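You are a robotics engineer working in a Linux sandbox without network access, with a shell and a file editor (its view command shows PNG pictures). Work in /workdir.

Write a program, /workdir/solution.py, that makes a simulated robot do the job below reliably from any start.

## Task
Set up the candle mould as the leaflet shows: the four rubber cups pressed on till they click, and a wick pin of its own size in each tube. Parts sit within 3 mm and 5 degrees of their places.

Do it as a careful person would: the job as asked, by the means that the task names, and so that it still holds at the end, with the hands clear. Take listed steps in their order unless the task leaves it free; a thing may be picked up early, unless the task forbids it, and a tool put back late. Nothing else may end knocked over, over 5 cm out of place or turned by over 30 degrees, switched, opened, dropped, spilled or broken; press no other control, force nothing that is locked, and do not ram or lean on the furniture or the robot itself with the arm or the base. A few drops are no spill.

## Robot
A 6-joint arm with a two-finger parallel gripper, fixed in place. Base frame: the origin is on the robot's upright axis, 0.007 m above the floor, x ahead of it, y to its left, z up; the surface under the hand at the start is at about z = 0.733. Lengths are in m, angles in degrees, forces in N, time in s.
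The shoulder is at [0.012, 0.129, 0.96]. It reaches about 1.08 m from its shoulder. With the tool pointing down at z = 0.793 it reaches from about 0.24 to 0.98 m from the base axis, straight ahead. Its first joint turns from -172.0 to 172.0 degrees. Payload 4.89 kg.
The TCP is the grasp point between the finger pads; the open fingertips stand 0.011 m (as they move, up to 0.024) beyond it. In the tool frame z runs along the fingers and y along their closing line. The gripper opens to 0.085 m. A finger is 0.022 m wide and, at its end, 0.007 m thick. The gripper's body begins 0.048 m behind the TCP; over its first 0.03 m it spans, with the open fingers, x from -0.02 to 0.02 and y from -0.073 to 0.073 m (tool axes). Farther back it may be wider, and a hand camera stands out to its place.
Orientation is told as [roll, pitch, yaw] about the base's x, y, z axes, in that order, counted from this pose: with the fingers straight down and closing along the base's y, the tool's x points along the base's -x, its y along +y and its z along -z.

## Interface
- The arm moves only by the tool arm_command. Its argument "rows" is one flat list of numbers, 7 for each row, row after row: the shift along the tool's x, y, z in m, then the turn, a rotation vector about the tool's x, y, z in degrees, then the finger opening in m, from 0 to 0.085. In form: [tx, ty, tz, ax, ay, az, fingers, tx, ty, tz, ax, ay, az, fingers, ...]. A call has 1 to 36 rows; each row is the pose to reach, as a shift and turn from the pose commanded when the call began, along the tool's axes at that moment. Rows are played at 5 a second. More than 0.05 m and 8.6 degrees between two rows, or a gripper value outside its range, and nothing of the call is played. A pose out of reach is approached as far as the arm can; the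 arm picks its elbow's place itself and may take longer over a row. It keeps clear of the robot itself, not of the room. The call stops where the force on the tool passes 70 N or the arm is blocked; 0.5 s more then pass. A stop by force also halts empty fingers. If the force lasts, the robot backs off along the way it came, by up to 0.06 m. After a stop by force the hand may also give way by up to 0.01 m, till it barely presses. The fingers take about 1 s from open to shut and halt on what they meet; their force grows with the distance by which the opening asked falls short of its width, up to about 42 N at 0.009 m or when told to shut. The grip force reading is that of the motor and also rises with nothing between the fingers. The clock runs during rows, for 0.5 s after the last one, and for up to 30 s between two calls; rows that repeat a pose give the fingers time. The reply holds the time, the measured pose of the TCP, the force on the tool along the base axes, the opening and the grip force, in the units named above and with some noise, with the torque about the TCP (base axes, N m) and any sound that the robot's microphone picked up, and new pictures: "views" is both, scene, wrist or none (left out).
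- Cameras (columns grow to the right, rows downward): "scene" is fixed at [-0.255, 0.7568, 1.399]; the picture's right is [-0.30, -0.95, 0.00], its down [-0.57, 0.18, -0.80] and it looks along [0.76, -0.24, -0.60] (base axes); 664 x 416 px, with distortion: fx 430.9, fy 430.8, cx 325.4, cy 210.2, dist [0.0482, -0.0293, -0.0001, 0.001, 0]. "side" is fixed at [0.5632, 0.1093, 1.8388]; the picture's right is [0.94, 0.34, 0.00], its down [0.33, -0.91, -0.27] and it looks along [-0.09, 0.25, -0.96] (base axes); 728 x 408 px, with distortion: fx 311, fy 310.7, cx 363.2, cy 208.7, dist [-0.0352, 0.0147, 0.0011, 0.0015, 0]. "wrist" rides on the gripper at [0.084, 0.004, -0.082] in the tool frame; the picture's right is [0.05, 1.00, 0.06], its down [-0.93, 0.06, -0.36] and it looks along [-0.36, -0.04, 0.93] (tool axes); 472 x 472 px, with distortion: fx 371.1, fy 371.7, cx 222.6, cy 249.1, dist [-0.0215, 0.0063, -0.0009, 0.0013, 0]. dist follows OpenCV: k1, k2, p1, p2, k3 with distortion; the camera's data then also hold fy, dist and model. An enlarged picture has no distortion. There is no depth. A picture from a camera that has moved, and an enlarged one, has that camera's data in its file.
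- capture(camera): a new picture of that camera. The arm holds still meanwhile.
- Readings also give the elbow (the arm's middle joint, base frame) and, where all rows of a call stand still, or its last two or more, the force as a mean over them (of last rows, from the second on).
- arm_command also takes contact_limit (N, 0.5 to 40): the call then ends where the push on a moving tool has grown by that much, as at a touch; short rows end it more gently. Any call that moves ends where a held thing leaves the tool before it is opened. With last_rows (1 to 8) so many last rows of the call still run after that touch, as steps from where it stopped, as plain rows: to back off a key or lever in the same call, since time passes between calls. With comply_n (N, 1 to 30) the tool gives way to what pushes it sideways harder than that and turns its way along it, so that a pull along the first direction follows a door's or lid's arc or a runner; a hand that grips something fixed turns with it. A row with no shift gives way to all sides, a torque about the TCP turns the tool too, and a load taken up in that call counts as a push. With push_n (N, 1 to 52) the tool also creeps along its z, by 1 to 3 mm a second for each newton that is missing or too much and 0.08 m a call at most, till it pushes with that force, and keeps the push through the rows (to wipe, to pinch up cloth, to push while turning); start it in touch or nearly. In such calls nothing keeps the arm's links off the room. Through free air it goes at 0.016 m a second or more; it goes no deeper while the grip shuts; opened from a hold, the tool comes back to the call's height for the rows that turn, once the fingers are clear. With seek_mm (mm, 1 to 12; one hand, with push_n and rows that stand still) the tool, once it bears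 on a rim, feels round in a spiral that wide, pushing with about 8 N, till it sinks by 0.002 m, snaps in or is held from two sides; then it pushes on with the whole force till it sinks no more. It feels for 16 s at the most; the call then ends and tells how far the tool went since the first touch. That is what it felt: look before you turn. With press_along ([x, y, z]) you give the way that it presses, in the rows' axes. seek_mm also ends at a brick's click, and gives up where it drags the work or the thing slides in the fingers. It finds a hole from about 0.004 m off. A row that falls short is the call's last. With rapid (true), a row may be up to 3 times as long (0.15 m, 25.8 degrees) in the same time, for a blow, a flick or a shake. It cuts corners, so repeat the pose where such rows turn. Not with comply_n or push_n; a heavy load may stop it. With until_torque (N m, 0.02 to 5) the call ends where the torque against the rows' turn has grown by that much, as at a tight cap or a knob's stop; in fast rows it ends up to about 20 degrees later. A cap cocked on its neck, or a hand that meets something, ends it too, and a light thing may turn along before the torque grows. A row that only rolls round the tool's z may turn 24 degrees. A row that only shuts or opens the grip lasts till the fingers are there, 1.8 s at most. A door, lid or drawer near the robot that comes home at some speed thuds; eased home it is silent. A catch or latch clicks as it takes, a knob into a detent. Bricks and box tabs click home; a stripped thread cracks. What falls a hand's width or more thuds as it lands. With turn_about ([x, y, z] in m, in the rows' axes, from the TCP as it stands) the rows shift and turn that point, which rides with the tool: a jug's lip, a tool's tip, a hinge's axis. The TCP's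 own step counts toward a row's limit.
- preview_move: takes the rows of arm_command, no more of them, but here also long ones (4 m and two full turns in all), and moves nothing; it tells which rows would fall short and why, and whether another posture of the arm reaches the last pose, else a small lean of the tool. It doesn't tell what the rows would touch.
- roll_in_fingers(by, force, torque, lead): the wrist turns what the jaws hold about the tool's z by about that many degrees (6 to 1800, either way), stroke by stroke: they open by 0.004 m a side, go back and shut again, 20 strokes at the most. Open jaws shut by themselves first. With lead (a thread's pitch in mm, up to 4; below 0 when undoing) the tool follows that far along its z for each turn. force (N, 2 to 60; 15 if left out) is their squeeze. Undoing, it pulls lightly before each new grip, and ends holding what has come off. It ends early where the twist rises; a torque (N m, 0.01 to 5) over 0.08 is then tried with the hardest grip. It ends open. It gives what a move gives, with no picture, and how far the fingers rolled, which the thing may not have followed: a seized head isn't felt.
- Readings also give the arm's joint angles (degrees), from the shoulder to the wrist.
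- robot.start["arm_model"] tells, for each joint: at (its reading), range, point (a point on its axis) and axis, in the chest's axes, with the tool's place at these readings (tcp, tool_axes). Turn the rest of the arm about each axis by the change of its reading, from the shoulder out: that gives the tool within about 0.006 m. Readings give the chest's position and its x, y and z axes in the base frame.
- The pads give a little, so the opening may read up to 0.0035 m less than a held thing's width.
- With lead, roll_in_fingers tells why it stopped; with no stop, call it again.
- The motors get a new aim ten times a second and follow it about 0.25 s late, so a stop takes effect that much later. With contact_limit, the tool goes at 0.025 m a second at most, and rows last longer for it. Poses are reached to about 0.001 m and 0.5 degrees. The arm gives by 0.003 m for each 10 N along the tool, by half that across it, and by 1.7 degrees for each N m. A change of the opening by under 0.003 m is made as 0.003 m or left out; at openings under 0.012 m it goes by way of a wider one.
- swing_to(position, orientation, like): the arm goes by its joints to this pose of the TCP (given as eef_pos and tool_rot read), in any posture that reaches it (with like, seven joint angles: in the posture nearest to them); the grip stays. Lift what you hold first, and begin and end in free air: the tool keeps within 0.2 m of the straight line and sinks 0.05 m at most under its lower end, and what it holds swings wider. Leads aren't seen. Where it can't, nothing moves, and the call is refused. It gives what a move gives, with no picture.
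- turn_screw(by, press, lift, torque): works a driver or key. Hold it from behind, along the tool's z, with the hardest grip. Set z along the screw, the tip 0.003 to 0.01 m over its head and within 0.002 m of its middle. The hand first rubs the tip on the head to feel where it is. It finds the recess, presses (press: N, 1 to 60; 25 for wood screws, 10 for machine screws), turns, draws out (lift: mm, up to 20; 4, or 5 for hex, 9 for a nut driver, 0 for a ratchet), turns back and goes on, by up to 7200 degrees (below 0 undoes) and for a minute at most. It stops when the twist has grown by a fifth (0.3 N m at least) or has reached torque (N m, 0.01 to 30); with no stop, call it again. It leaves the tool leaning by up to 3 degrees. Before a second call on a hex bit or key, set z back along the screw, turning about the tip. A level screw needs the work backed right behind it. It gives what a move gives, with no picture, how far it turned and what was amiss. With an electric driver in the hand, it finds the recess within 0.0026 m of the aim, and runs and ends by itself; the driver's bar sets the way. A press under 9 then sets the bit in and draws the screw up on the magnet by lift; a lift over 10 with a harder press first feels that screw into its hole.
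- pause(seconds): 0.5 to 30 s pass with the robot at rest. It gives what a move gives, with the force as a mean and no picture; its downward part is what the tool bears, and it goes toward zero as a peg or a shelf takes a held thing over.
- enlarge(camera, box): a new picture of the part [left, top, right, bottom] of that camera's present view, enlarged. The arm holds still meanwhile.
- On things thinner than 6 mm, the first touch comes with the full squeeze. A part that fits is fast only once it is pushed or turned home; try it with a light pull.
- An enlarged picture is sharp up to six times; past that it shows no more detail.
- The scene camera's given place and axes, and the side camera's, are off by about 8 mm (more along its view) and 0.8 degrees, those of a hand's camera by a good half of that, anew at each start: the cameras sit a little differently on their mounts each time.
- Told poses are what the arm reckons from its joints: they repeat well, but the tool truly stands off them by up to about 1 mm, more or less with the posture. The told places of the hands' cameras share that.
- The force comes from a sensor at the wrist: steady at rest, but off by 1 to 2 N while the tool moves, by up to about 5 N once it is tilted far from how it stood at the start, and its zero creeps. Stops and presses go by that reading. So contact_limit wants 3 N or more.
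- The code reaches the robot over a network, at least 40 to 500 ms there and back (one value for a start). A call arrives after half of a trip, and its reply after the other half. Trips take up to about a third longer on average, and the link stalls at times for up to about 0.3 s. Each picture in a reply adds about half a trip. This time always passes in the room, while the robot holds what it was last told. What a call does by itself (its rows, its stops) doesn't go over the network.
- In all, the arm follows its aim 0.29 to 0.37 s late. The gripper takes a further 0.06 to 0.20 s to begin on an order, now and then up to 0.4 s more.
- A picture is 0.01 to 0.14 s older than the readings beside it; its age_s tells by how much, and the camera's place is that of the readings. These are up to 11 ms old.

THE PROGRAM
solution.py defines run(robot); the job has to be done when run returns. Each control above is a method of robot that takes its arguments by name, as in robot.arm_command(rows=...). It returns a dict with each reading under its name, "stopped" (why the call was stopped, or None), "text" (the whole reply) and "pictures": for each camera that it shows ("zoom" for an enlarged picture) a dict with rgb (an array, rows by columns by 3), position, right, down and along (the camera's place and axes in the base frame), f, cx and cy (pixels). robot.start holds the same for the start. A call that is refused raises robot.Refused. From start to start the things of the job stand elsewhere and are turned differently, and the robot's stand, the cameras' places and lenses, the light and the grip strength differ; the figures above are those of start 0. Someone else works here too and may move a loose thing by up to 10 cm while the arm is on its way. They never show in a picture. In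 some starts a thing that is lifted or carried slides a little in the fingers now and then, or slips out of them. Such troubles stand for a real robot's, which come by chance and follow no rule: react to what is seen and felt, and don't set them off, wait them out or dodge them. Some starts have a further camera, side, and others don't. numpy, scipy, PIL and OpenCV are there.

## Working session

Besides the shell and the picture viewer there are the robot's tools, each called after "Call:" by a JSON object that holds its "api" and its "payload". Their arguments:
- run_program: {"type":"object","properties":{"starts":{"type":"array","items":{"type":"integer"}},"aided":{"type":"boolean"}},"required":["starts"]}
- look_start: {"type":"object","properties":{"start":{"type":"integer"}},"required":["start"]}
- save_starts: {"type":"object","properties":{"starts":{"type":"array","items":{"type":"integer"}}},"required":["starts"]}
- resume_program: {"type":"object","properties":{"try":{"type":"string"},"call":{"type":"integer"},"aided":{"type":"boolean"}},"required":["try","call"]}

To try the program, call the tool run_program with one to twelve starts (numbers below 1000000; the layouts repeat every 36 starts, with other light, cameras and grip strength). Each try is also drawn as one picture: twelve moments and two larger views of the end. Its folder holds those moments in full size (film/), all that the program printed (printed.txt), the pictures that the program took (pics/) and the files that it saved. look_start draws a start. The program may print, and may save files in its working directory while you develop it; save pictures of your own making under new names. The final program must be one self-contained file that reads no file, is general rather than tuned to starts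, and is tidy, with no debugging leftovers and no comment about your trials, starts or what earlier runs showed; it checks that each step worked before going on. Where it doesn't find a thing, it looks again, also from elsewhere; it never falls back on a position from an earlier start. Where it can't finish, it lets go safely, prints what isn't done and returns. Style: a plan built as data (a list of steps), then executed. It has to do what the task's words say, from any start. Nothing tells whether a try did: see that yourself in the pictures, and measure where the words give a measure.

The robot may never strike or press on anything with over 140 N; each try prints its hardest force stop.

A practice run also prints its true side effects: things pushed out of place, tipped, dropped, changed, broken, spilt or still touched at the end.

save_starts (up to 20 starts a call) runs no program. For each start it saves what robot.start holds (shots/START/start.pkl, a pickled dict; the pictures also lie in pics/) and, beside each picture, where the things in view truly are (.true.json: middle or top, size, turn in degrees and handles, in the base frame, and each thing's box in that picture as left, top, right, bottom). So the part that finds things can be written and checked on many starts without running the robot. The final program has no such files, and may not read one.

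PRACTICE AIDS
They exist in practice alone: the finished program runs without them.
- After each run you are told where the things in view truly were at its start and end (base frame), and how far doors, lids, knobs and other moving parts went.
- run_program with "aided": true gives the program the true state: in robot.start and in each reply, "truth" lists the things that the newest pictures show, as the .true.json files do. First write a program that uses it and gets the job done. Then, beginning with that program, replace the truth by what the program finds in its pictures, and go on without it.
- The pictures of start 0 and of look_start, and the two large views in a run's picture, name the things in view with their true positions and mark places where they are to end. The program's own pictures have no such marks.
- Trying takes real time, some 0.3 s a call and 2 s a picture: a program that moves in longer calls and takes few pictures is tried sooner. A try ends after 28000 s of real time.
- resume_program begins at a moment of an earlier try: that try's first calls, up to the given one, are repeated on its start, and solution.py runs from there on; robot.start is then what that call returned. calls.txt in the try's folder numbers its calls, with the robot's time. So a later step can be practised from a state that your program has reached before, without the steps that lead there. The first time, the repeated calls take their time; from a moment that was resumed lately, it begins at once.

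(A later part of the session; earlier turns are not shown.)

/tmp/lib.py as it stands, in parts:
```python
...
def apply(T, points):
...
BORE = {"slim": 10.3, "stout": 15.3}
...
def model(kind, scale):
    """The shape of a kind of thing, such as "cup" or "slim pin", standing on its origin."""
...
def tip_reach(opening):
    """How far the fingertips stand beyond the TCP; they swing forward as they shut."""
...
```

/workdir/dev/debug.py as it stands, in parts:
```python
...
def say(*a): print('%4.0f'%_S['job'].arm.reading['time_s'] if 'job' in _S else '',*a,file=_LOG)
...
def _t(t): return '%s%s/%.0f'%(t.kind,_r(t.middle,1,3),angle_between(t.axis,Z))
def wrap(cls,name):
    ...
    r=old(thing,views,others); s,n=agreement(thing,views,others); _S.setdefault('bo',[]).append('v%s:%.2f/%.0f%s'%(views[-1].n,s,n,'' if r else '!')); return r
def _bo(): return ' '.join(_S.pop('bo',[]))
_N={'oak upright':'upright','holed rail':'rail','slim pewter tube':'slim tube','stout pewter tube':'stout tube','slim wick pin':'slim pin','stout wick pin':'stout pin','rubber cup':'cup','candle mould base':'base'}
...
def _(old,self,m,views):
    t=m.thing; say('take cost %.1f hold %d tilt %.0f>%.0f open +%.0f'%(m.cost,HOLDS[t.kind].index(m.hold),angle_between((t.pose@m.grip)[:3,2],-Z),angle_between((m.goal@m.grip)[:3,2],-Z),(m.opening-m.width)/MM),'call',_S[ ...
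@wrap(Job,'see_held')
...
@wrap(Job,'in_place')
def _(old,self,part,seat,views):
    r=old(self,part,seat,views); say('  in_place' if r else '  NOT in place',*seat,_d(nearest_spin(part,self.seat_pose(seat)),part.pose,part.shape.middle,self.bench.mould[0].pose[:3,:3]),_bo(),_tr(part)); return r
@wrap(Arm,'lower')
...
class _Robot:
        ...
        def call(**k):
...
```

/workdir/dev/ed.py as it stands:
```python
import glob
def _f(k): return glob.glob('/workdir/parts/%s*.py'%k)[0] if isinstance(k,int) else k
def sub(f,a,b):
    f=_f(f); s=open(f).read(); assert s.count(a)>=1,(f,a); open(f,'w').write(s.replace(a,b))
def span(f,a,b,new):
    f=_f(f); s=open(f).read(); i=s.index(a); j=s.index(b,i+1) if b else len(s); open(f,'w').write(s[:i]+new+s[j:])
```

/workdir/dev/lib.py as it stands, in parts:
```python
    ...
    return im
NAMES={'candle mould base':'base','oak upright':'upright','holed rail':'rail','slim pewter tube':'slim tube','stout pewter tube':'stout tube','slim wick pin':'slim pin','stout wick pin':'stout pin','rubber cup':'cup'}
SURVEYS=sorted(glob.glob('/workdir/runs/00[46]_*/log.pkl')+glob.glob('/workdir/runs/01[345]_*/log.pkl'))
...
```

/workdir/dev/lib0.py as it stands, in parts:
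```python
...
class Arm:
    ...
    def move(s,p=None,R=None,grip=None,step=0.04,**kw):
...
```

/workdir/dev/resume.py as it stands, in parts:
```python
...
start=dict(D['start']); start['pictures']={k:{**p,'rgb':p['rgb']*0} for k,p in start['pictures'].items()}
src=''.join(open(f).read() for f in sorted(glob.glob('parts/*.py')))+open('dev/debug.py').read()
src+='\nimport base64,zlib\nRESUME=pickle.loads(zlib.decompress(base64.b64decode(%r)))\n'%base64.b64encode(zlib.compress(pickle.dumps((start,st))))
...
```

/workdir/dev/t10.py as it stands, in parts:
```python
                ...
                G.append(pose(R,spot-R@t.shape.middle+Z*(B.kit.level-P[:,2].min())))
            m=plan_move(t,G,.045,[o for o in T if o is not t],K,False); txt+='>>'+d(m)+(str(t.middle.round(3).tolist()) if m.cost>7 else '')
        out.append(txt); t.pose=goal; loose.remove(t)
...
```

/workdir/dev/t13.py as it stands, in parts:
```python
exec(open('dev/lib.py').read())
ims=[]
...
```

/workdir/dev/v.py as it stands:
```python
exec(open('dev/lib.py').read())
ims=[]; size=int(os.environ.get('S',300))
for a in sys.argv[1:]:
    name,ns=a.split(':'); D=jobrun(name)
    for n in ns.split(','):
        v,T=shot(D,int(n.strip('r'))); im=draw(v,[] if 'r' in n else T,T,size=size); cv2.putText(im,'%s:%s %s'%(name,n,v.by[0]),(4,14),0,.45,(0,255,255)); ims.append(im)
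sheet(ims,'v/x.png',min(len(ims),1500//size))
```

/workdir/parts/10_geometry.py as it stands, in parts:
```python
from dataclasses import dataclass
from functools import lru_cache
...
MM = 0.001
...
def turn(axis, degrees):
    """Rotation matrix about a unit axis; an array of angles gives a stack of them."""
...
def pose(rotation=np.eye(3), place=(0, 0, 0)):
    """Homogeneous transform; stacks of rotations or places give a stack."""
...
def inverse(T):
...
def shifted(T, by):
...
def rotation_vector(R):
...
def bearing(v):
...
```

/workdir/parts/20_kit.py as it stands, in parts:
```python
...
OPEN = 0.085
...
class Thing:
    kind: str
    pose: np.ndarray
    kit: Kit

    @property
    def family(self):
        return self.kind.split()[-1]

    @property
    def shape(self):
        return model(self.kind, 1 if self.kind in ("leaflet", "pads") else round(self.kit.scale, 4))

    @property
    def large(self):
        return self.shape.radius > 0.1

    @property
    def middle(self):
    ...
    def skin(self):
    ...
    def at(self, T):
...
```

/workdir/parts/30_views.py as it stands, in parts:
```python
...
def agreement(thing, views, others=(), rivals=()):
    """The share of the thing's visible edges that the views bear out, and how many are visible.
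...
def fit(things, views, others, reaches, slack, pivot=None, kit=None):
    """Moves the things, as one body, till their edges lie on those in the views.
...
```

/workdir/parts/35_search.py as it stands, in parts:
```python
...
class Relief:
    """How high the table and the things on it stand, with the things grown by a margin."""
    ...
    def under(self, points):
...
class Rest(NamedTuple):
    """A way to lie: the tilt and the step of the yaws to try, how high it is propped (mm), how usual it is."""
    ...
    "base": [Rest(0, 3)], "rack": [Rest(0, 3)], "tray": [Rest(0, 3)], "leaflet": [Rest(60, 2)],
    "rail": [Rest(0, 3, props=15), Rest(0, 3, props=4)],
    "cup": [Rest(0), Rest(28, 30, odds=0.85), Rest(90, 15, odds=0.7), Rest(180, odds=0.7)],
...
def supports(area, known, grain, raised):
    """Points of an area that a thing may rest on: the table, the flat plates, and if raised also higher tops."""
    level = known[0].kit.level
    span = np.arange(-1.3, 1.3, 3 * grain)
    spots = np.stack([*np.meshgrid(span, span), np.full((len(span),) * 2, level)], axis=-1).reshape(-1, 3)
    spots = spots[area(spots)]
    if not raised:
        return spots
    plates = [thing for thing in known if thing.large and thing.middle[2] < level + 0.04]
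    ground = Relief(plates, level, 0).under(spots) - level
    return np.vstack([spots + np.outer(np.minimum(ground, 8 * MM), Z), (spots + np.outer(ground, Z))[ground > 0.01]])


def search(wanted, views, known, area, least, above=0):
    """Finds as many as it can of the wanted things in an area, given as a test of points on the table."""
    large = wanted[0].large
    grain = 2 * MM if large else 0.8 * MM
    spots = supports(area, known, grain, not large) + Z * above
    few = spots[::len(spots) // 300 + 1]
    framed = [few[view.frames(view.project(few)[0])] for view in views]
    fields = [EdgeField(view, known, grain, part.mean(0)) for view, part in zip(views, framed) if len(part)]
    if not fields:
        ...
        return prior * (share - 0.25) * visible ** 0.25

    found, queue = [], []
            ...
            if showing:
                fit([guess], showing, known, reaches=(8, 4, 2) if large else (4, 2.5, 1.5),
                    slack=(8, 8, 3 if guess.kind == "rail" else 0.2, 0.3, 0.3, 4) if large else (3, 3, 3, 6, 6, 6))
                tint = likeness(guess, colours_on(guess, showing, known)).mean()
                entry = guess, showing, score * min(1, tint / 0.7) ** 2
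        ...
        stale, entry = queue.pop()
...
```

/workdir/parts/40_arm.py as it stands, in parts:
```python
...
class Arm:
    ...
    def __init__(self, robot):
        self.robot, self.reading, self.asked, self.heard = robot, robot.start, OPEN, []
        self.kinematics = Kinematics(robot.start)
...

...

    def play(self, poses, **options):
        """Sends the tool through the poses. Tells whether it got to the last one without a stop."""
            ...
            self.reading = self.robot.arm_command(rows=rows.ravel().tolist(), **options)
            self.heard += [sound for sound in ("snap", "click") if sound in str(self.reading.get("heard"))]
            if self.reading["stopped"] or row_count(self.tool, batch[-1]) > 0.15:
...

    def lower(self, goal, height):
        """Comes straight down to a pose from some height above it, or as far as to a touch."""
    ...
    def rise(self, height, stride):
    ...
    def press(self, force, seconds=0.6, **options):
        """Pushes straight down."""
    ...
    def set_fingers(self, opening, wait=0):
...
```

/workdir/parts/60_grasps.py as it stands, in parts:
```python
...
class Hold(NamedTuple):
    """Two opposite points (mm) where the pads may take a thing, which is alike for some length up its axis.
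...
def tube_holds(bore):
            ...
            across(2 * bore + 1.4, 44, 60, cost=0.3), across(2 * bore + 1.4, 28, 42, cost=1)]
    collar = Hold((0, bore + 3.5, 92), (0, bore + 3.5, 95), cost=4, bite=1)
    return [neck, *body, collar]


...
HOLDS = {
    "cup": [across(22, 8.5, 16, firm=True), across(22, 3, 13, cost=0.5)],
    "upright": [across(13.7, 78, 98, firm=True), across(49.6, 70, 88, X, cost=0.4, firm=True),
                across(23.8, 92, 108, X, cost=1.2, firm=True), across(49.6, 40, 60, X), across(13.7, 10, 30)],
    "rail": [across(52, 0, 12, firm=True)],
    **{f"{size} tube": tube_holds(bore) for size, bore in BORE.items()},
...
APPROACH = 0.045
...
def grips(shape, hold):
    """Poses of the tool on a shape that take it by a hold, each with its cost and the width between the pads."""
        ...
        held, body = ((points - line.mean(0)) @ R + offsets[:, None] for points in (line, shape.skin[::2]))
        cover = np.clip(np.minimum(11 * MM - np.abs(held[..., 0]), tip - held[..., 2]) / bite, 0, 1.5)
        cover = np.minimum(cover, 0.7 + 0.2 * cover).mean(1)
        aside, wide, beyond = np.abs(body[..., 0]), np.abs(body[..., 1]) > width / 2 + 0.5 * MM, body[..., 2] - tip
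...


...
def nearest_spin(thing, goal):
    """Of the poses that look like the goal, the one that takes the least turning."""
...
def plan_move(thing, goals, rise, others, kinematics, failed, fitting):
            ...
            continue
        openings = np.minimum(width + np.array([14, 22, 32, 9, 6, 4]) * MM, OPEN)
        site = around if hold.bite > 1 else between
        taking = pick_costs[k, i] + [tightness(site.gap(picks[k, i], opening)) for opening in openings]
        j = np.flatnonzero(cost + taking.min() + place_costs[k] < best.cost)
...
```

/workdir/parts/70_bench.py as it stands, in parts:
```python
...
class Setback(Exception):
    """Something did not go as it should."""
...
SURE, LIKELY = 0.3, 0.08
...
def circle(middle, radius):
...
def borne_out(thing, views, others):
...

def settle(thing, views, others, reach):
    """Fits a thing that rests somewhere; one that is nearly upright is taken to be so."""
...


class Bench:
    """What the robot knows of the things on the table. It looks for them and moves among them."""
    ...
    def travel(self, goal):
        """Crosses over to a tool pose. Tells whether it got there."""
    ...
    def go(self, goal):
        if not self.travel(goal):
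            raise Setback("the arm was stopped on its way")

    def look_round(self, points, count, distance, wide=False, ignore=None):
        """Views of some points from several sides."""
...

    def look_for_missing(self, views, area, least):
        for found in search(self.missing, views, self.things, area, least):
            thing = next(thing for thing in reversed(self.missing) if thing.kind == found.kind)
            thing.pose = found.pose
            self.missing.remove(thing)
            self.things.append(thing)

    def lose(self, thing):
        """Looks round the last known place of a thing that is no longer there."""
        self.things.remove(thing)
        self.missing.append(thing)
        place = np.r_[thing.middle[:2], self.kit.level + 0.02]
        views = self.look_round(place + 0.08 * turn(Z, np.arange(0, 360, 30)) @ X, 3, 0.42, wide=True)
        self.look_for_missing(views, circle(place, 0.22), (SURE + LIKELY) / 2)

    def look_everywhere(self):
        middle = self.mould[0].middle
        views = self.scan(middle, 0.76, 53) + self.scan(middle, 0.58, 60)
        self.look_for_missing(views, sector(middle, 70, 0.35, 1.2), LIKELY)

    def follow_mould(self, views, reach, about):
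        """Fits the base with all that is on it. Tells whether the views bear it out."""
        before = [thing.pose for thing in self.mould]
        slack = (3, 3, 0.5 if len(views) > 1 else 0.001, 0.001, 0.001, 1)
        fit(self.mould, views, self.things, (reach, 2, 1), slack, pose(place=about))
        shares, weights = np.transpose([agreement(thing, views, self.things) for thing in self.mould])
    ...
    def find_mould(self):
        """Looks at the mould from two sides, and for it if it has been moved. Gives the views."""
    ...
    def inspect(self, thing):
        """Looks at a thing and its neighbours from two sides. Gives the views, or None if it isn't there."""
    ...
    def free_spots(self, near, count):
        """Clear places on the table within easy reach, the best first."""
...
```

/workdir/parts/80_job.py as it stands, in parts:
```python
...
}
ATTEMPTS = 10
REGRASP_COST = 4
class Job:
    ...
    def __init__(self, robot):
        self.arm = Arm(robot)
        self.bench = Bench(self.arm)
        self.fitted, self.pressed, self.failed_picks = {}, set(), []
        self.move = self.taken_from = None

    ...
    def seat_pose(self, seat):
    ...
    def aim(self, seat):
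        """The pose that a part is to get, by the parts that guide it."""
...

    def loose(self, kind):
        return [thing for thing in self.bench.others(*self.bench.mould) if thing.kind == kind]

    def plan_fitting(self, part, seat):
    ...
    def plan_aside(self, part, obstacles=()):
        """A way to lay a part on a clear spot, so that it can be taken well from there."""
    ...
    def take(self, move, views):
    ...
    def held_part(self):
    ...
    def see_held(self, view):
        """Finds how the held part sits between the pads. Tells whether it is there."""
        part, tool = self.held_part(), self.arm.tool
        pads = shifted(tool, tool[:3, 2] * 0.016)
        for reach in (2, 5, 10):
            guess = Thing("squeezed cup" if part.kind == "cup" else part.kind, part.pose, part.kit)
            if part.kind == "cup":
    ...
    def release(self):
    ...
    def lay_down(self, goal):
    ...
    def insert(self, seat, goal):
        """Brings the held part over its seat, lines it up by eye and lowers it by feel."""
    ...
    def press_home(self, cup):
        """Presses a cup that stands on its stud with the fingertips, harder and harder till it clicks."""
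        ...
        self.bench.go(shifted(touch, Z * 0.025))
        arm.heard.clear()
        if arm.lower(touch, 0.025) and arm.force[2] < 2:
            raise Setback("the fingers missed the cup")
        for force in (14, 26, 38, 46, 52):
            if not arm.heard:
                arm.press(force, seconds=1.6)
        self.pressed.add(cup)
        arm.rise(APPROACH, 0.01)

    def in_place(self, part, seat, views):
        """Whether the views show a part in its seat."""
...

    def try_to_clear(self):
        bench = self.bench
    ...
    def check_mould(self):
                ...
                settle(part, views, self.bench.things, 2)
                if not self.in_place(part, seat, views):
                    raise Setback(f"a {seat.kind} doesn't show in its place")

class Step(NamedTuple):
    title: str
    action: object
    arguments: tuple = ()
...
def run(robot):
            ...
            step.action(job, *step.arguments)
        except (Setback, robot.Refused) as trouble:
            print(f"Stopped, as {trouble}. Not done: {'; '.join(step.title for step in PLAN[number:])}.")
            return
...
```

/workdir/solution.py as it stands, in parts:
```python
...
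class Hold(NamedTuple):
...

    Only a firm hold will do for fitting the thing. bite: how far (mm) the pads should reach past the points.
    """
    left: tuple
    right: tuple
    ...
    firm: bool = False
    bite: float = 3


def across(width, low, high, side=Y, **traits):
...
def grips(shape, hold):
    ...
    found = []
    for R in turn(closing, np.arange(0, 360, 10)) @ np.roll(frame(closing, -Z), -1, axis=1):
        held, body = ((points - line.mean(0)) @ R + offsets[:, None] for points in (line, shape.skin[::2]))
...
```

View /workdir/v/x.png

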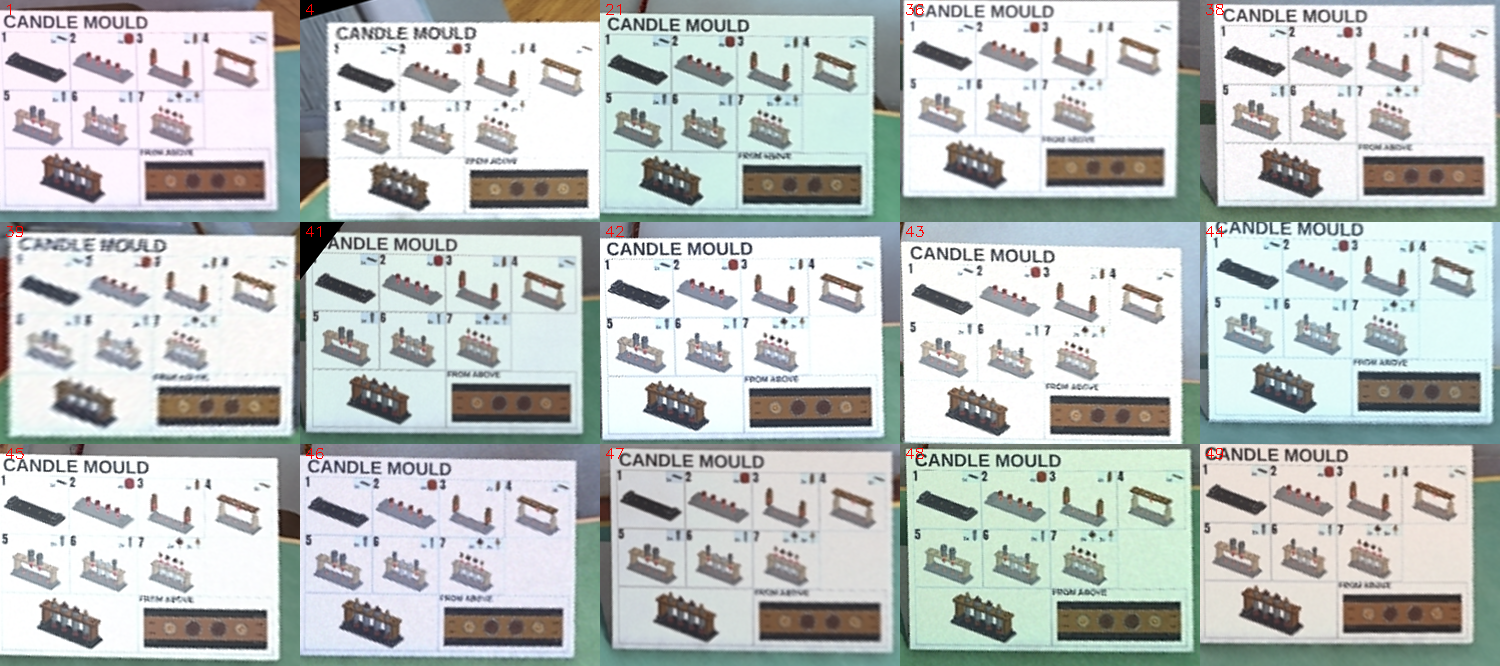

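```bash
cd /workdir && grep -h -B1 -A6 "inspect cup.*\]/[0-9] " runs/017_start43/out.txt | sed -n 1,32p | cut -c1-150; S=360 python dev/v.py "017_start43:143,153,90,127"
```

```text
  94 == fit the cup at -81 mm call 70
 134 inspect cup[0.159 0.697 0.738]/0 [-0.8 0.4 0.3] v14:0.91/81 v15:0.91/108 
 134   NOT in place cup -81 [-106.4 467 -10.8][0 0 0] v15:0.94/189 
 134 take cost 0.1 hold 0 tilt 0>0 open +22 call 74
 141   lower short 0.0 
 147   held [0.4 0.4] 0.0 w-5.2/13N v16:0.93/110 v17:0.87/69 
 152   held [-0.2 -0.2] 0.0 w-5.2/12N v18:0.77/71 
 152   mould [0.1 0.6 0] v18:0.69/149 
--
 173   mould [-0.2 -0.4 0.1] v20:0.76/245 
 173 inspect cup[0.547 0.416 0.75]/0 [0.3 0 1.7] v19:0.92/81 v20:0.91/108 
 180   lower short 2.4 touch
 182   press (14,) [0.2 0.1 -0.3] [-2.9, -1.5, 13.7] None
 182   heard snap
 185   press (26,) [-0.3 -0.4 -0.9] [-6.6, -3.7, 27.4] None
 200   mould [0.1 0 0] v22:0.84/256 
 200 inspect cup[0.547 0.416 0.749]/0 [0.3 0 0.3] v21:0.92/81 v22:0.93/107 
 200   in_place cup -81 [0.2 -0.2 0.3][0 0 0] v22:0.95/188 
 200 == fit the cup at -29 mm call 102
 209 inspect cup[0.458 0.639 0.737]/0 [-0.4 0.3 -0.3] v23:0.91/81 v24:0.92/107 
 209   NOT in place cup -29 [32 226.6 -11.1][0 0 0] v24:0.94/188 
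 209 take cost 0.1 hold 0 tilt 0>0 open +22 call 106
 225   lower short -0.2 
 231   held [-0.1 -0.1] 0.1 w-5.2/13N v25:0.93/109 v26:0.87/68 
 240   held [0 0] 0.0 w-5.2/13N v27:0.87/69 
 240   mould [0.1 0.3 0] v27:0.82/280 
--
 258   mould [0.2 0 0.1] v29:0.87/318 
 258 inspect cup[0.583 0.448 0.75]/0 [0.3 0.3 1.6] v28:0.91/81 v29:0.91/108 
 265   lower short 2.5 touch
 268   press (14,) [0.4 0.1 -0.3] [-1.9, -1.4, 13.6] None
 268   heard snap
```

View /workdir/v/x.png

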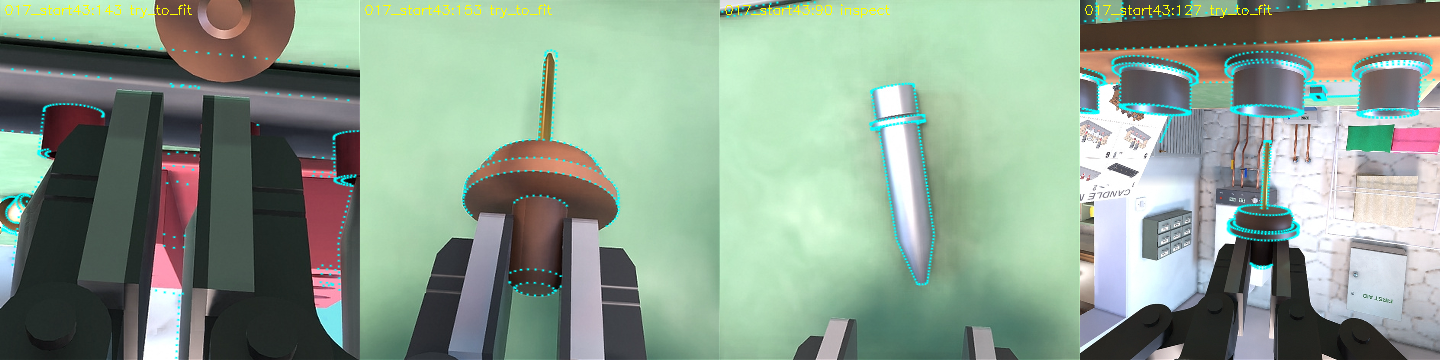

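```bash
cd /workdir && cat > /tmp/e1.py <<'E'
exec(open('dev/ed.py').read())
sub(60,'''    collar = Hold((0, bore + 3.5, 92), (0, bore + 3.5, 95), cost=4, bite=1)
    return [neck, *body, collar]''','''    collar_and_mouth = Hold((0, bore + 3, 91.6), (0, bore - 2.1, 112.1), cost=2, bite=1)
    return [neck, *body, collar_and_mouth]''')
sub(60,'''        cover = np.clip(np.minimum(11 * MM - np.abs(held[..., 0]), tip - held[..., 2]) / bite, 0, 1.5)
''','''        cover = np.clip(np.minimum((11 - np.abs(held[..., 0]) / MM) / 3, (tip - held[..., 2]) / bite), 0, 1.5)
''')
sub(40,'''    def play(self''','''    @property
    def gripping(self):
        return self.reading["gripper_force"] > 4

    def play(self''')
sub(40,'self.asked, self.heard = robot, robot.start, OPEN, []','self.asked, self.clicked = robot, robot.start, OPEN, False')
sub(40,'''self.heard += [sound for sound in ("snap", "click") if sound in str(self.reading.get("heard"))]''','''self.clicked |= any(sound in str(self.reading.get("heard")) for sound in ("snap", "click"))''')
sub(35,'''    "rail": [Rest(0, 3, props=15), Rest(0, 3, props=4)],''','''    "rail": [Rest(0, 3, props=15), Rest(0, 3, props=4), Rest(0, 3, props=30, odds=0.8), Rest(90, 3, odds=0.6)],''')
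sub(35,'''                fit([guess], showing, known, reaches=(8, 4, 2) if large else (4, 2.5, 1.5),
                    slack=(8, 8, 3 if guess.kind == "rail" else 0.2, 0.3, 0.3, 4) if large else (3, 3, 3, 6, 6, 6))
''','''                slack = (8, 8, 0.2, 0.3, 0.3, 4) if large and guess.kind != "rail" else (3, 3, 3, 6, 6, 6)
                fit([guess], showing, known, (8, 4, 2) if large else (4, 2.5, 1.5), slack)
''')
span(35,'    plates = [thing for','def search','''    plates = [thing for thing in known if thing.large and thing.kind != "leaflet"]
    low = Relief([thing for thing in plates if thing.middle[2] < level + 0.04], level, 0).under(spots) - level
    high = Relief(plates, level, 0).under(spots) - level
    layers = (np.minimum(low, 8 * MM), low > -1), (low, low > 0.01), (high, high > low + 0.01)
    return np.vstack([(spots + np.outer(height, Z))[where] for height, where in layers])


''')
sub(70,'''        if not self.travel(goal):
''','''        if not self.travel(goal):
            self.arm.rise(0.02, 0.01)
''')
span(70,'    def look_for_missing','    def look_everywhere','''    def look_for_missing(self, views, area, least):
        for large in (True, False):
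            wanted = [thing for thing in self.missing if thing.large == large]
            for found in search(wanted, views, self.things, area, least) if wanted else ():
                thing = next(thing for thing in reversed(self.missing) if thing.kind == found.kind)
                thing.pose = found.pose
                self.missing.remove(thing)
                self.things.append(thing)

    def lose(self, thing):
        """Looks round the last known place of a thing that isn't there, for it and for what else has gone."""
        self.things.remove(thing)
        self.missing.append(thing)
        place = np.r_[thing.middle[:2], self.kit.level + 0.02]
        views = self.look_round(place + 0.08 * turn(Z, np.arange(0, 360, 30)) @ X, 3, 0.42, wide=True)
        gone = [other for other in self.things if belied(other, views, self.things)]
        for other in gone:
            if other not in self.mould and other.kind != "leaflet":
                self.things.remove(other)
                self.missing.append(other)
        if self.mould[0] in gone:
            self.find_mould()
        self.look_for_missing(views, circle(place, 0.3 if gone else 0.22), (SURE + LIKELY) / 2)

''')
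sub(70,'''def settle(''','''def belied(thing, views, others):
    """Whether the views show a thing's place well, and not the thing."""
    share, visible = agreement(thing, views, others)
    return share < 0.22 and visible > (300 if thing.large else 120)


def settle(''')
# job
sub(80,'self.fitted, self.pressed, self.failed_picks = {}, set(), []','self.fitted, self.pressed, self.failed_picks = {}, None, []')
sub(80,'''        part, tool = self.held_part(), self.arm.tool
        pads =''','''        part, tool = self.held_part(), self.arm.tool
        if not self.arm.gripping:
            return False
        pads =''')
sub(80,'''        arm.heard.clear()
''','')
sub(80,'''            if not arm.heard:
                arm.press(force, seconds=1.6)
        self.pressed.add(cup)
''','''            arm.press(force, seconds=1.6)
            if arm.clicked:
                break
        self.pressed = cup
''')
span(80,'    def in_place','    def try_to_clear','''    def in_place(self, part, seat):
        """Whether a part, as last seen, is in its seat."""
        wanted = part.at(nearest_spin(part, self.seat_pose(seat)))
        shift = part.middle - wanted.middle
        if part.kind == "cup":
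            return np.linalg.norm(shift) < 3 * MM and (self.arm.clicked or shift[2] < 0.8 * MM)
        angle = np.linalg.norm(rotation_vector(wanted.pose[:3, :3].T @ part.pose[:3, :3]))
        return np.linalg.norm(shift) < 2.7 * MM and angle < 4

    def let_go(self):
        """Frees the hand without dropping anything."""
        arm, bench = self.arm, self.bench
        if not bench.held:
            return
        part = self.held_part()
        arm.set_fingers(self.move.width - 0.009)
        if not arm.gripping:
            part.pose, bench.held = shifted(part.pose, Z * (bench.kit.level - part.skin[:, 2].min())), None
            return
        spot = bench.free_spots(part.middle, 1)[0]
        lying = part.at(pose(turn(Z, bearing(spot) - bearing(self.taken_from[:3, 3]))) @ self.taken_from)
        goal = shifted(lying.pose, spot - (*lying.middle[:2], lying.skin[:, 2].min()))
        goal = (self.taken_from if part.large else goal) @ inverse(bench.in_hand)
        bench.go(shifted(goal, Z * APPROACH))
        arm.lower(goal, APPROACH)
        self.release()

    def persist(self, attempt, *arguments):
        """Repeats an attempt till it tells that the work is done."""
        trouble = "it took too many attempts"
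        for _ in range(ATTEMPTS):
            try:
                self.let_go()
                if attempt(*arguments):
                    return
            except self.troubles as setback:
                trouble = str(setback)
        raise Setback(trouble)

    def try_to_fit(self, seat):
        bench = self.bench
        if not self.loose(seat.kind):
            bench.look_everywhere()
            if not self.loose(seat.kind):
                raise Setback(f"no {seat.kind} was found")
        part = min(self.loose(seat.kind), key=lambda part: -1 if self.off_seat(part, seat) < 0.03
                   else self.plan_fitting(part, seat).cost)
        views = bench.inspect(part)
        if not views:
            bench.lose(part)
            return False
        if part.kind == "cup" and part is not self.pressed and self.off_seat(part, seat) < 2 * MM:
            self.press_home(part)
            part.pose = self.aim(seat)
            return False
        if self.in_place(part, seat):
            part.pose = nearest_spin(part.at(self.seat_pose(seat)), part.pose)
            self.fitted[seat] = part
            bench.mould.append(part)
            return True
        self.pressed, self.arm.clicked = None, False
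        direct = self.plan_fitting(part, seat)
        aside = self.plan_aside(part) if direct.cost > REGRASP_COST else direct
        if aside.cost + REGRASP_COST < direct.cost:
            self.take(aside, views)
            self.lay_down(aside.goal)
            return False
        if not direct.thing:
            raise Setback(f"the {part.kind} can't be taken where it lies")
        self.take(direct, views)
        self.insert(seat, direct.goal)
        self.release()
        part.pose = nearest_spin(part, self.aim(seat))
        return False

''')
sub(80,'''    def loose(self''','''    def off_seat(self, part, seat):
        return np.linalg.norm(part.middle[:2] - self.aim(seat)[:2, 3])

    def loose(self''')
sub(80,'''        self.bench = Bench(self.arm)
''','''        self.bench = Bench(self.arm)
        self.troubles = Setback, robot.Refused
''')
sub(80,'if not self.in_place(part, seat, views):','if not (borne_out(part, views, self.bench.things) and self.in_place(part, seat)):')
sub(80,'''

class Step(''','''
    def give_up(self):
        """Puts down what the hand holds and draws it clear."""
        with suppress(*self.troubles):
            self.persist(lambda: True)
        with suppress(*self.troubles):
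            self.arm.rise(0.08, 0.02)


class Step(''')
sub(80,'''        except (Setback, robot.Refused) as trouble:
''','''        except job.troubles as trouble:
            job.give_up()
''')
sub(10,'from dataclasses','from contextlib import suppress\nfrom dataclasses')
sub('dev/debug.py','''def _(old,self,part,seat,views):
    r=old(self,part,seat,views); say(''','''def _(old,self,part,seat):
    r=old(self,part,seat)
    if self.off_seat(part,seat)>.03: return r
    say(''')
sub('dev/debug.py','''def _bo()''','''@wrap(None,'belied')
def _(old,thing,views,others):
    r=old(thing,views,others)
    if r: say('  GONE',_t(thing),'%.2f/%.0f'%agreement(thing,views,others))
    return r
def _bo()''')
sub('dev/t10.py','K,True)','K,[],True)'); sub('dev/t10.py','K,False)','K,[],False)')
E
python /tmp/e1.py && time python dev/t10.py 1,4,36,38,46,48,49 | cut -c1-400
```

```text
1 14s slt[87]:NONE>>5.6/h5/40/1/o6 stp[124]:NONE>>2.0/h1/24/32/o14 slp[111]:NONE>>1.4/h1/21/15/o14
4 18s stt[86]:NONE>>3.1/h4/34/34/o22 slt[86]:NONE>>3.3/h5/10/10/o32 stp[124]:NONE>>2.5/h1/17/42/o22 slp[110]:NONE>>1.4/h1/20/15/o14 slp[109]:NONE>>5.7/h3/6/48/o32
36 14s slt[85]:NONE>>3.2/h5/14/10/o4 slp[110]:NONE>>1.4/h1/20/15/o22 slp[110]:NONE>>1.6/h1/30/5/o22
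38 13s slt[87]:NONE>>2.9/h5/9/12/o14 slp[110]:NONE>>2.5/h1/10/25/o22 slp[109]:NONE>>5.2/h3/16/36/o22
46 15s slt[86]:NONE>>0.8/h1/6/6/o14 slt[86]:NONE>>2.9/h5/9/13/o14 stp[68]:9.5/h0/29/40/o6>>2.1/h3/5/4/o22 slp[110]:NONE>>1.7/h1/20/15/o14 slp[110]:NONE>>3.1/h1/20/15/o14
48 13s slt[86]:NONE>>2.7/h5/12/12/o14 slp[110]:NONE>>1.4/h1/20/15/o14 slp[110]:NONE>>3.1/h1/23/15/o14
49 16s slt[87]:NONE>>3.4/h5/10/13/o4 stp[68]:8.5/h0/28/70/o32>>3.4/h3/23/15/o14 stp[68]:NONE>>2.2/h3/5/5/o14 slp[110]:NONE>>1.4/h1/20/15/o22 slp[111]:NONE>>5.6/h2/32/5/o9
real	1m46.286s
user	1m43.347s
sys	0m2.909s
```

```bash
cd /workdir && cat > /tmp/e2.py <<'E'
exec(open('dev/ed.py').read())
sub(60,'''        openings = np.minimum(width + np.array([14, 22, 32, 9, 6, 4]) * MM, OPEN)
        site = around if hold.bite > 1 else between
''','''        site, play = (around, (14, 22, 32, 9, 6, 4)) if hold.bite > 1 else (between, (10,))
        openings = np.minimum(width + np.multiply(play, MM), OPEN)
''')
sub(80,'ATTEMPTS = 10','ATTEMPTS = 18')
exec(open('dev/lib.py').read())
for k in('slim tube','stout tube'):
  sh=model(k,.94); h=HOLDS[k][5]
  for T,c,w,_ in grips(sh,h):
    P=apply(T,[(x,y*w/2,tip_reach(w)) for x in np.linspace(-.011,.011,23) for y in(-1,)]); 
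    print(k,'%.2f'%c,'tilt %.0f'%np.degrees(np.arcsin(T[0,2])),'x %.1f'%(apply(inverse(T),[0,0,.087])[0]/MM),'gap %.2f'%((np.hypot(*P[:,:2].T).min()/MM-(BORE[k.split()[0]]+.7)*.94)))
E
python /tmp/e2.py
```

```text
slim tube 2.02 tilt 0 x 0.0 gap 0.22
slim tube 2.12 tilt 0 x -3.0 gap 0.22
slim tube 2.12 tilt 0 x 3.0 gap 0.22
slim tube 2.22 tilt 0 x 6.0 gap 0.22
slim tube 2.22 tilt 0 x -6.0 gap 0.22
slim tube 3.65 tilt 0 x 9.0 gap 0.22
slim tube 3.65 tilt 0 x -9.0 gap 0.22
slim tube 2.12 tilt 10 x -5.1 gap 0.04
slim tube 2.22 tilt 10 x -8.1 gap 0.04
slim tube 3.65 tilt 10 x -11.1 gap 0.04
slim tube 2.12 tilt 20 x -7.1 gap -0.50
slim tube 2.22 tilt 20 x -10.1 gap -0.50
slim tube 3.65 tilt 20 x -13.1 gap -0.25
slim tube 2.19 tilt 30 x -11.0 gap -1.39
slim tube 2.69 tilt 30 x -14.0 gap -0.84
slim tube 3.65 tilt 40 x -16.7 gap -0.57
slim tube 3.65 tilt 50 x -18.1 gap -0.57
slim tube 3.65 tilt 60 x -19.3 gap -0.46
slim tube 3.65 tilt 70 x -20.2 gap -0.25
slim tube 3.65 tilt -70 x 20.2 gap -0.25
slim tube 3.65 tilt -60 x 19.3 gap -0.46
slim tube 3.65 tilt -50 x 18.1 gap -0.57
slim tube 3.65 tilt -40 x 16.7 gap -0.57
slim tube 2.19 tilt -30 x 11.0 gap -1.39
slim tube 2.69 tilt -30 x 14.0 gap -0.84
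slim tube 2.12 tilt -20 x 7.1 gap -0.50
slim tube 2.22 tilt -20 x 10.1 gap -0.50
slim tube 3.65 tilt -20 x 13.1 gap -0.25
slim tube 2.12 tilt -10 x 5.1 gap 0.04
slim tube 2.22 tilt -10 x 8.1 gap 0.04
slim tube 3.65 tilt -10 x 11.1 gap 0.04
stout tube 2.02 tilt 0 x 0.0 gap 0.22
stout tube 2.12 tilt 0 x -3.0 gap 0.22
stout tube 2.12 tilt 0 x 3.0 gap 0.22
stout tube 2.22 tilt 0 x 6.0 gap 0.22
stout tube 2.22 tilt 0 x -6.0 gap 0.22
stout tube 3.65 tilt 0 x 9.0 gap 0.22
stout tube 3.65 tilt 0 x -9.0 gap 0.22
stout tube 2.02 tilt 10 x -2.9 gap -0.03
stout tube 2.12 tilt 10 x -5.9 gap -0.03
stout tube 2.22 tilt 10 x -8.9 gap -0.03
stout tube 3.65 tilt 10 x -11.9 gap 0.00
stout tube 2.02 tilt 20 x -5.6 gap -0.77
stout tube 2.12 tilt 20 x -8.6 gap -0.77
stout tube 2.22 tilt 20 x -11.6 gap -0.75
stout tube 3.65 tilt 20 x -14.6 gap -0.28
stout tube 3.65 tilt 30 x -17.2 gap -0.47
stout tube 3.65 tilt 40 x -19.6 gap -0.57
stout tube 3.65 tilt 50 x -21.6 gap -0.57
stout tube 3.65 tilt 60 x -23.3 gap -0.47
stout tube 3.65 tilt 70 x -24.5 gap -0.28
stout tube 3.65 tilt -70 x 24.5 gap -0.28
stout tube 3.65 tilt -60 x 23.3 gap -0.47
stout tube 3.65 tilt -50 x 21.6 gap -0.57
stout tube 3.65 tilt -40 x 19.6 gap -0.57
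stout tube 3.65 tilt -30 x 17.2 gap -0.47
stout tube 2.02 tilt -20 x 5.6 gap -0.77
stout tube 2.12 tilt -20 x 8.6 gap -0.77
stout tube 2.22 tilt -20 x 11.6 gap -0.75
stout tube 3.65 tilt -20 x 14.6 gap -0.28
stout tube 2.02 tilt -10 x 2.9 gap -0.03
stout tube 2.12 tilt -10 x 5.9 gap -0.03
stout tube 2.22 tilt -10 x 8.9 gap -0.03
stout tube 3.65 tilt -10 x 11.9 gap 0.00
```

```bash
cd /workdir && cat > /tmp/e3.py <<'E'
exec(open('dev/ed.py').read())
sub(60,'''    bite: float = 3
''','''    bite: float = 3
    sides: range = range(0, 360, 10)
''')
sub(60,'''past the points.
''','''past the points.
    sides: from where the hand may come, as angles round the line between the points.
''')
sub(60,'cost=2, bite=1)','cost=2, bite=1, sides=range(1))')
sub(60,'turn(closing, np.arange(0, 360, 10))','turn(closing, hold.sides)')
E
python /tmp/e3.py; cat > dev/dg.sh <<'E'
# digest of a run
for d in /workdir/runs/$1*; do echo "## $(basename $d) $(tail -1 $d/printed.txt | cut -c1-150) takes $(grep -c ' take ' $d/out.txt) snaps $(grep -c 'heard snap' $d/out.txt) seeks $(grep -c 'press (8' $d/out.txt) $(tail -1 $d/out.txt)"
awk '/==/{s=$0; sub(/.*== /,"",s); sub(/fit the /,"",s); sub(/ mm call.*/,"",s)} /SETBACK|STOP|GONE|NOT in|thud|Error|^ *[0-9]+ search.*(cup|pin|tube|upright)|search 0|inspect.*!|mould.*!/{ if(s!=p) print "  -- " s; p=s; print substr($0,1,130)}' $d/out.txt | head -${2:-25}; done
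E
cat parts/*.py dev/debug.py > solution.py; python -c "import ast;ast.parse(open('solution.py').read())"
```

```text
(no output)
```

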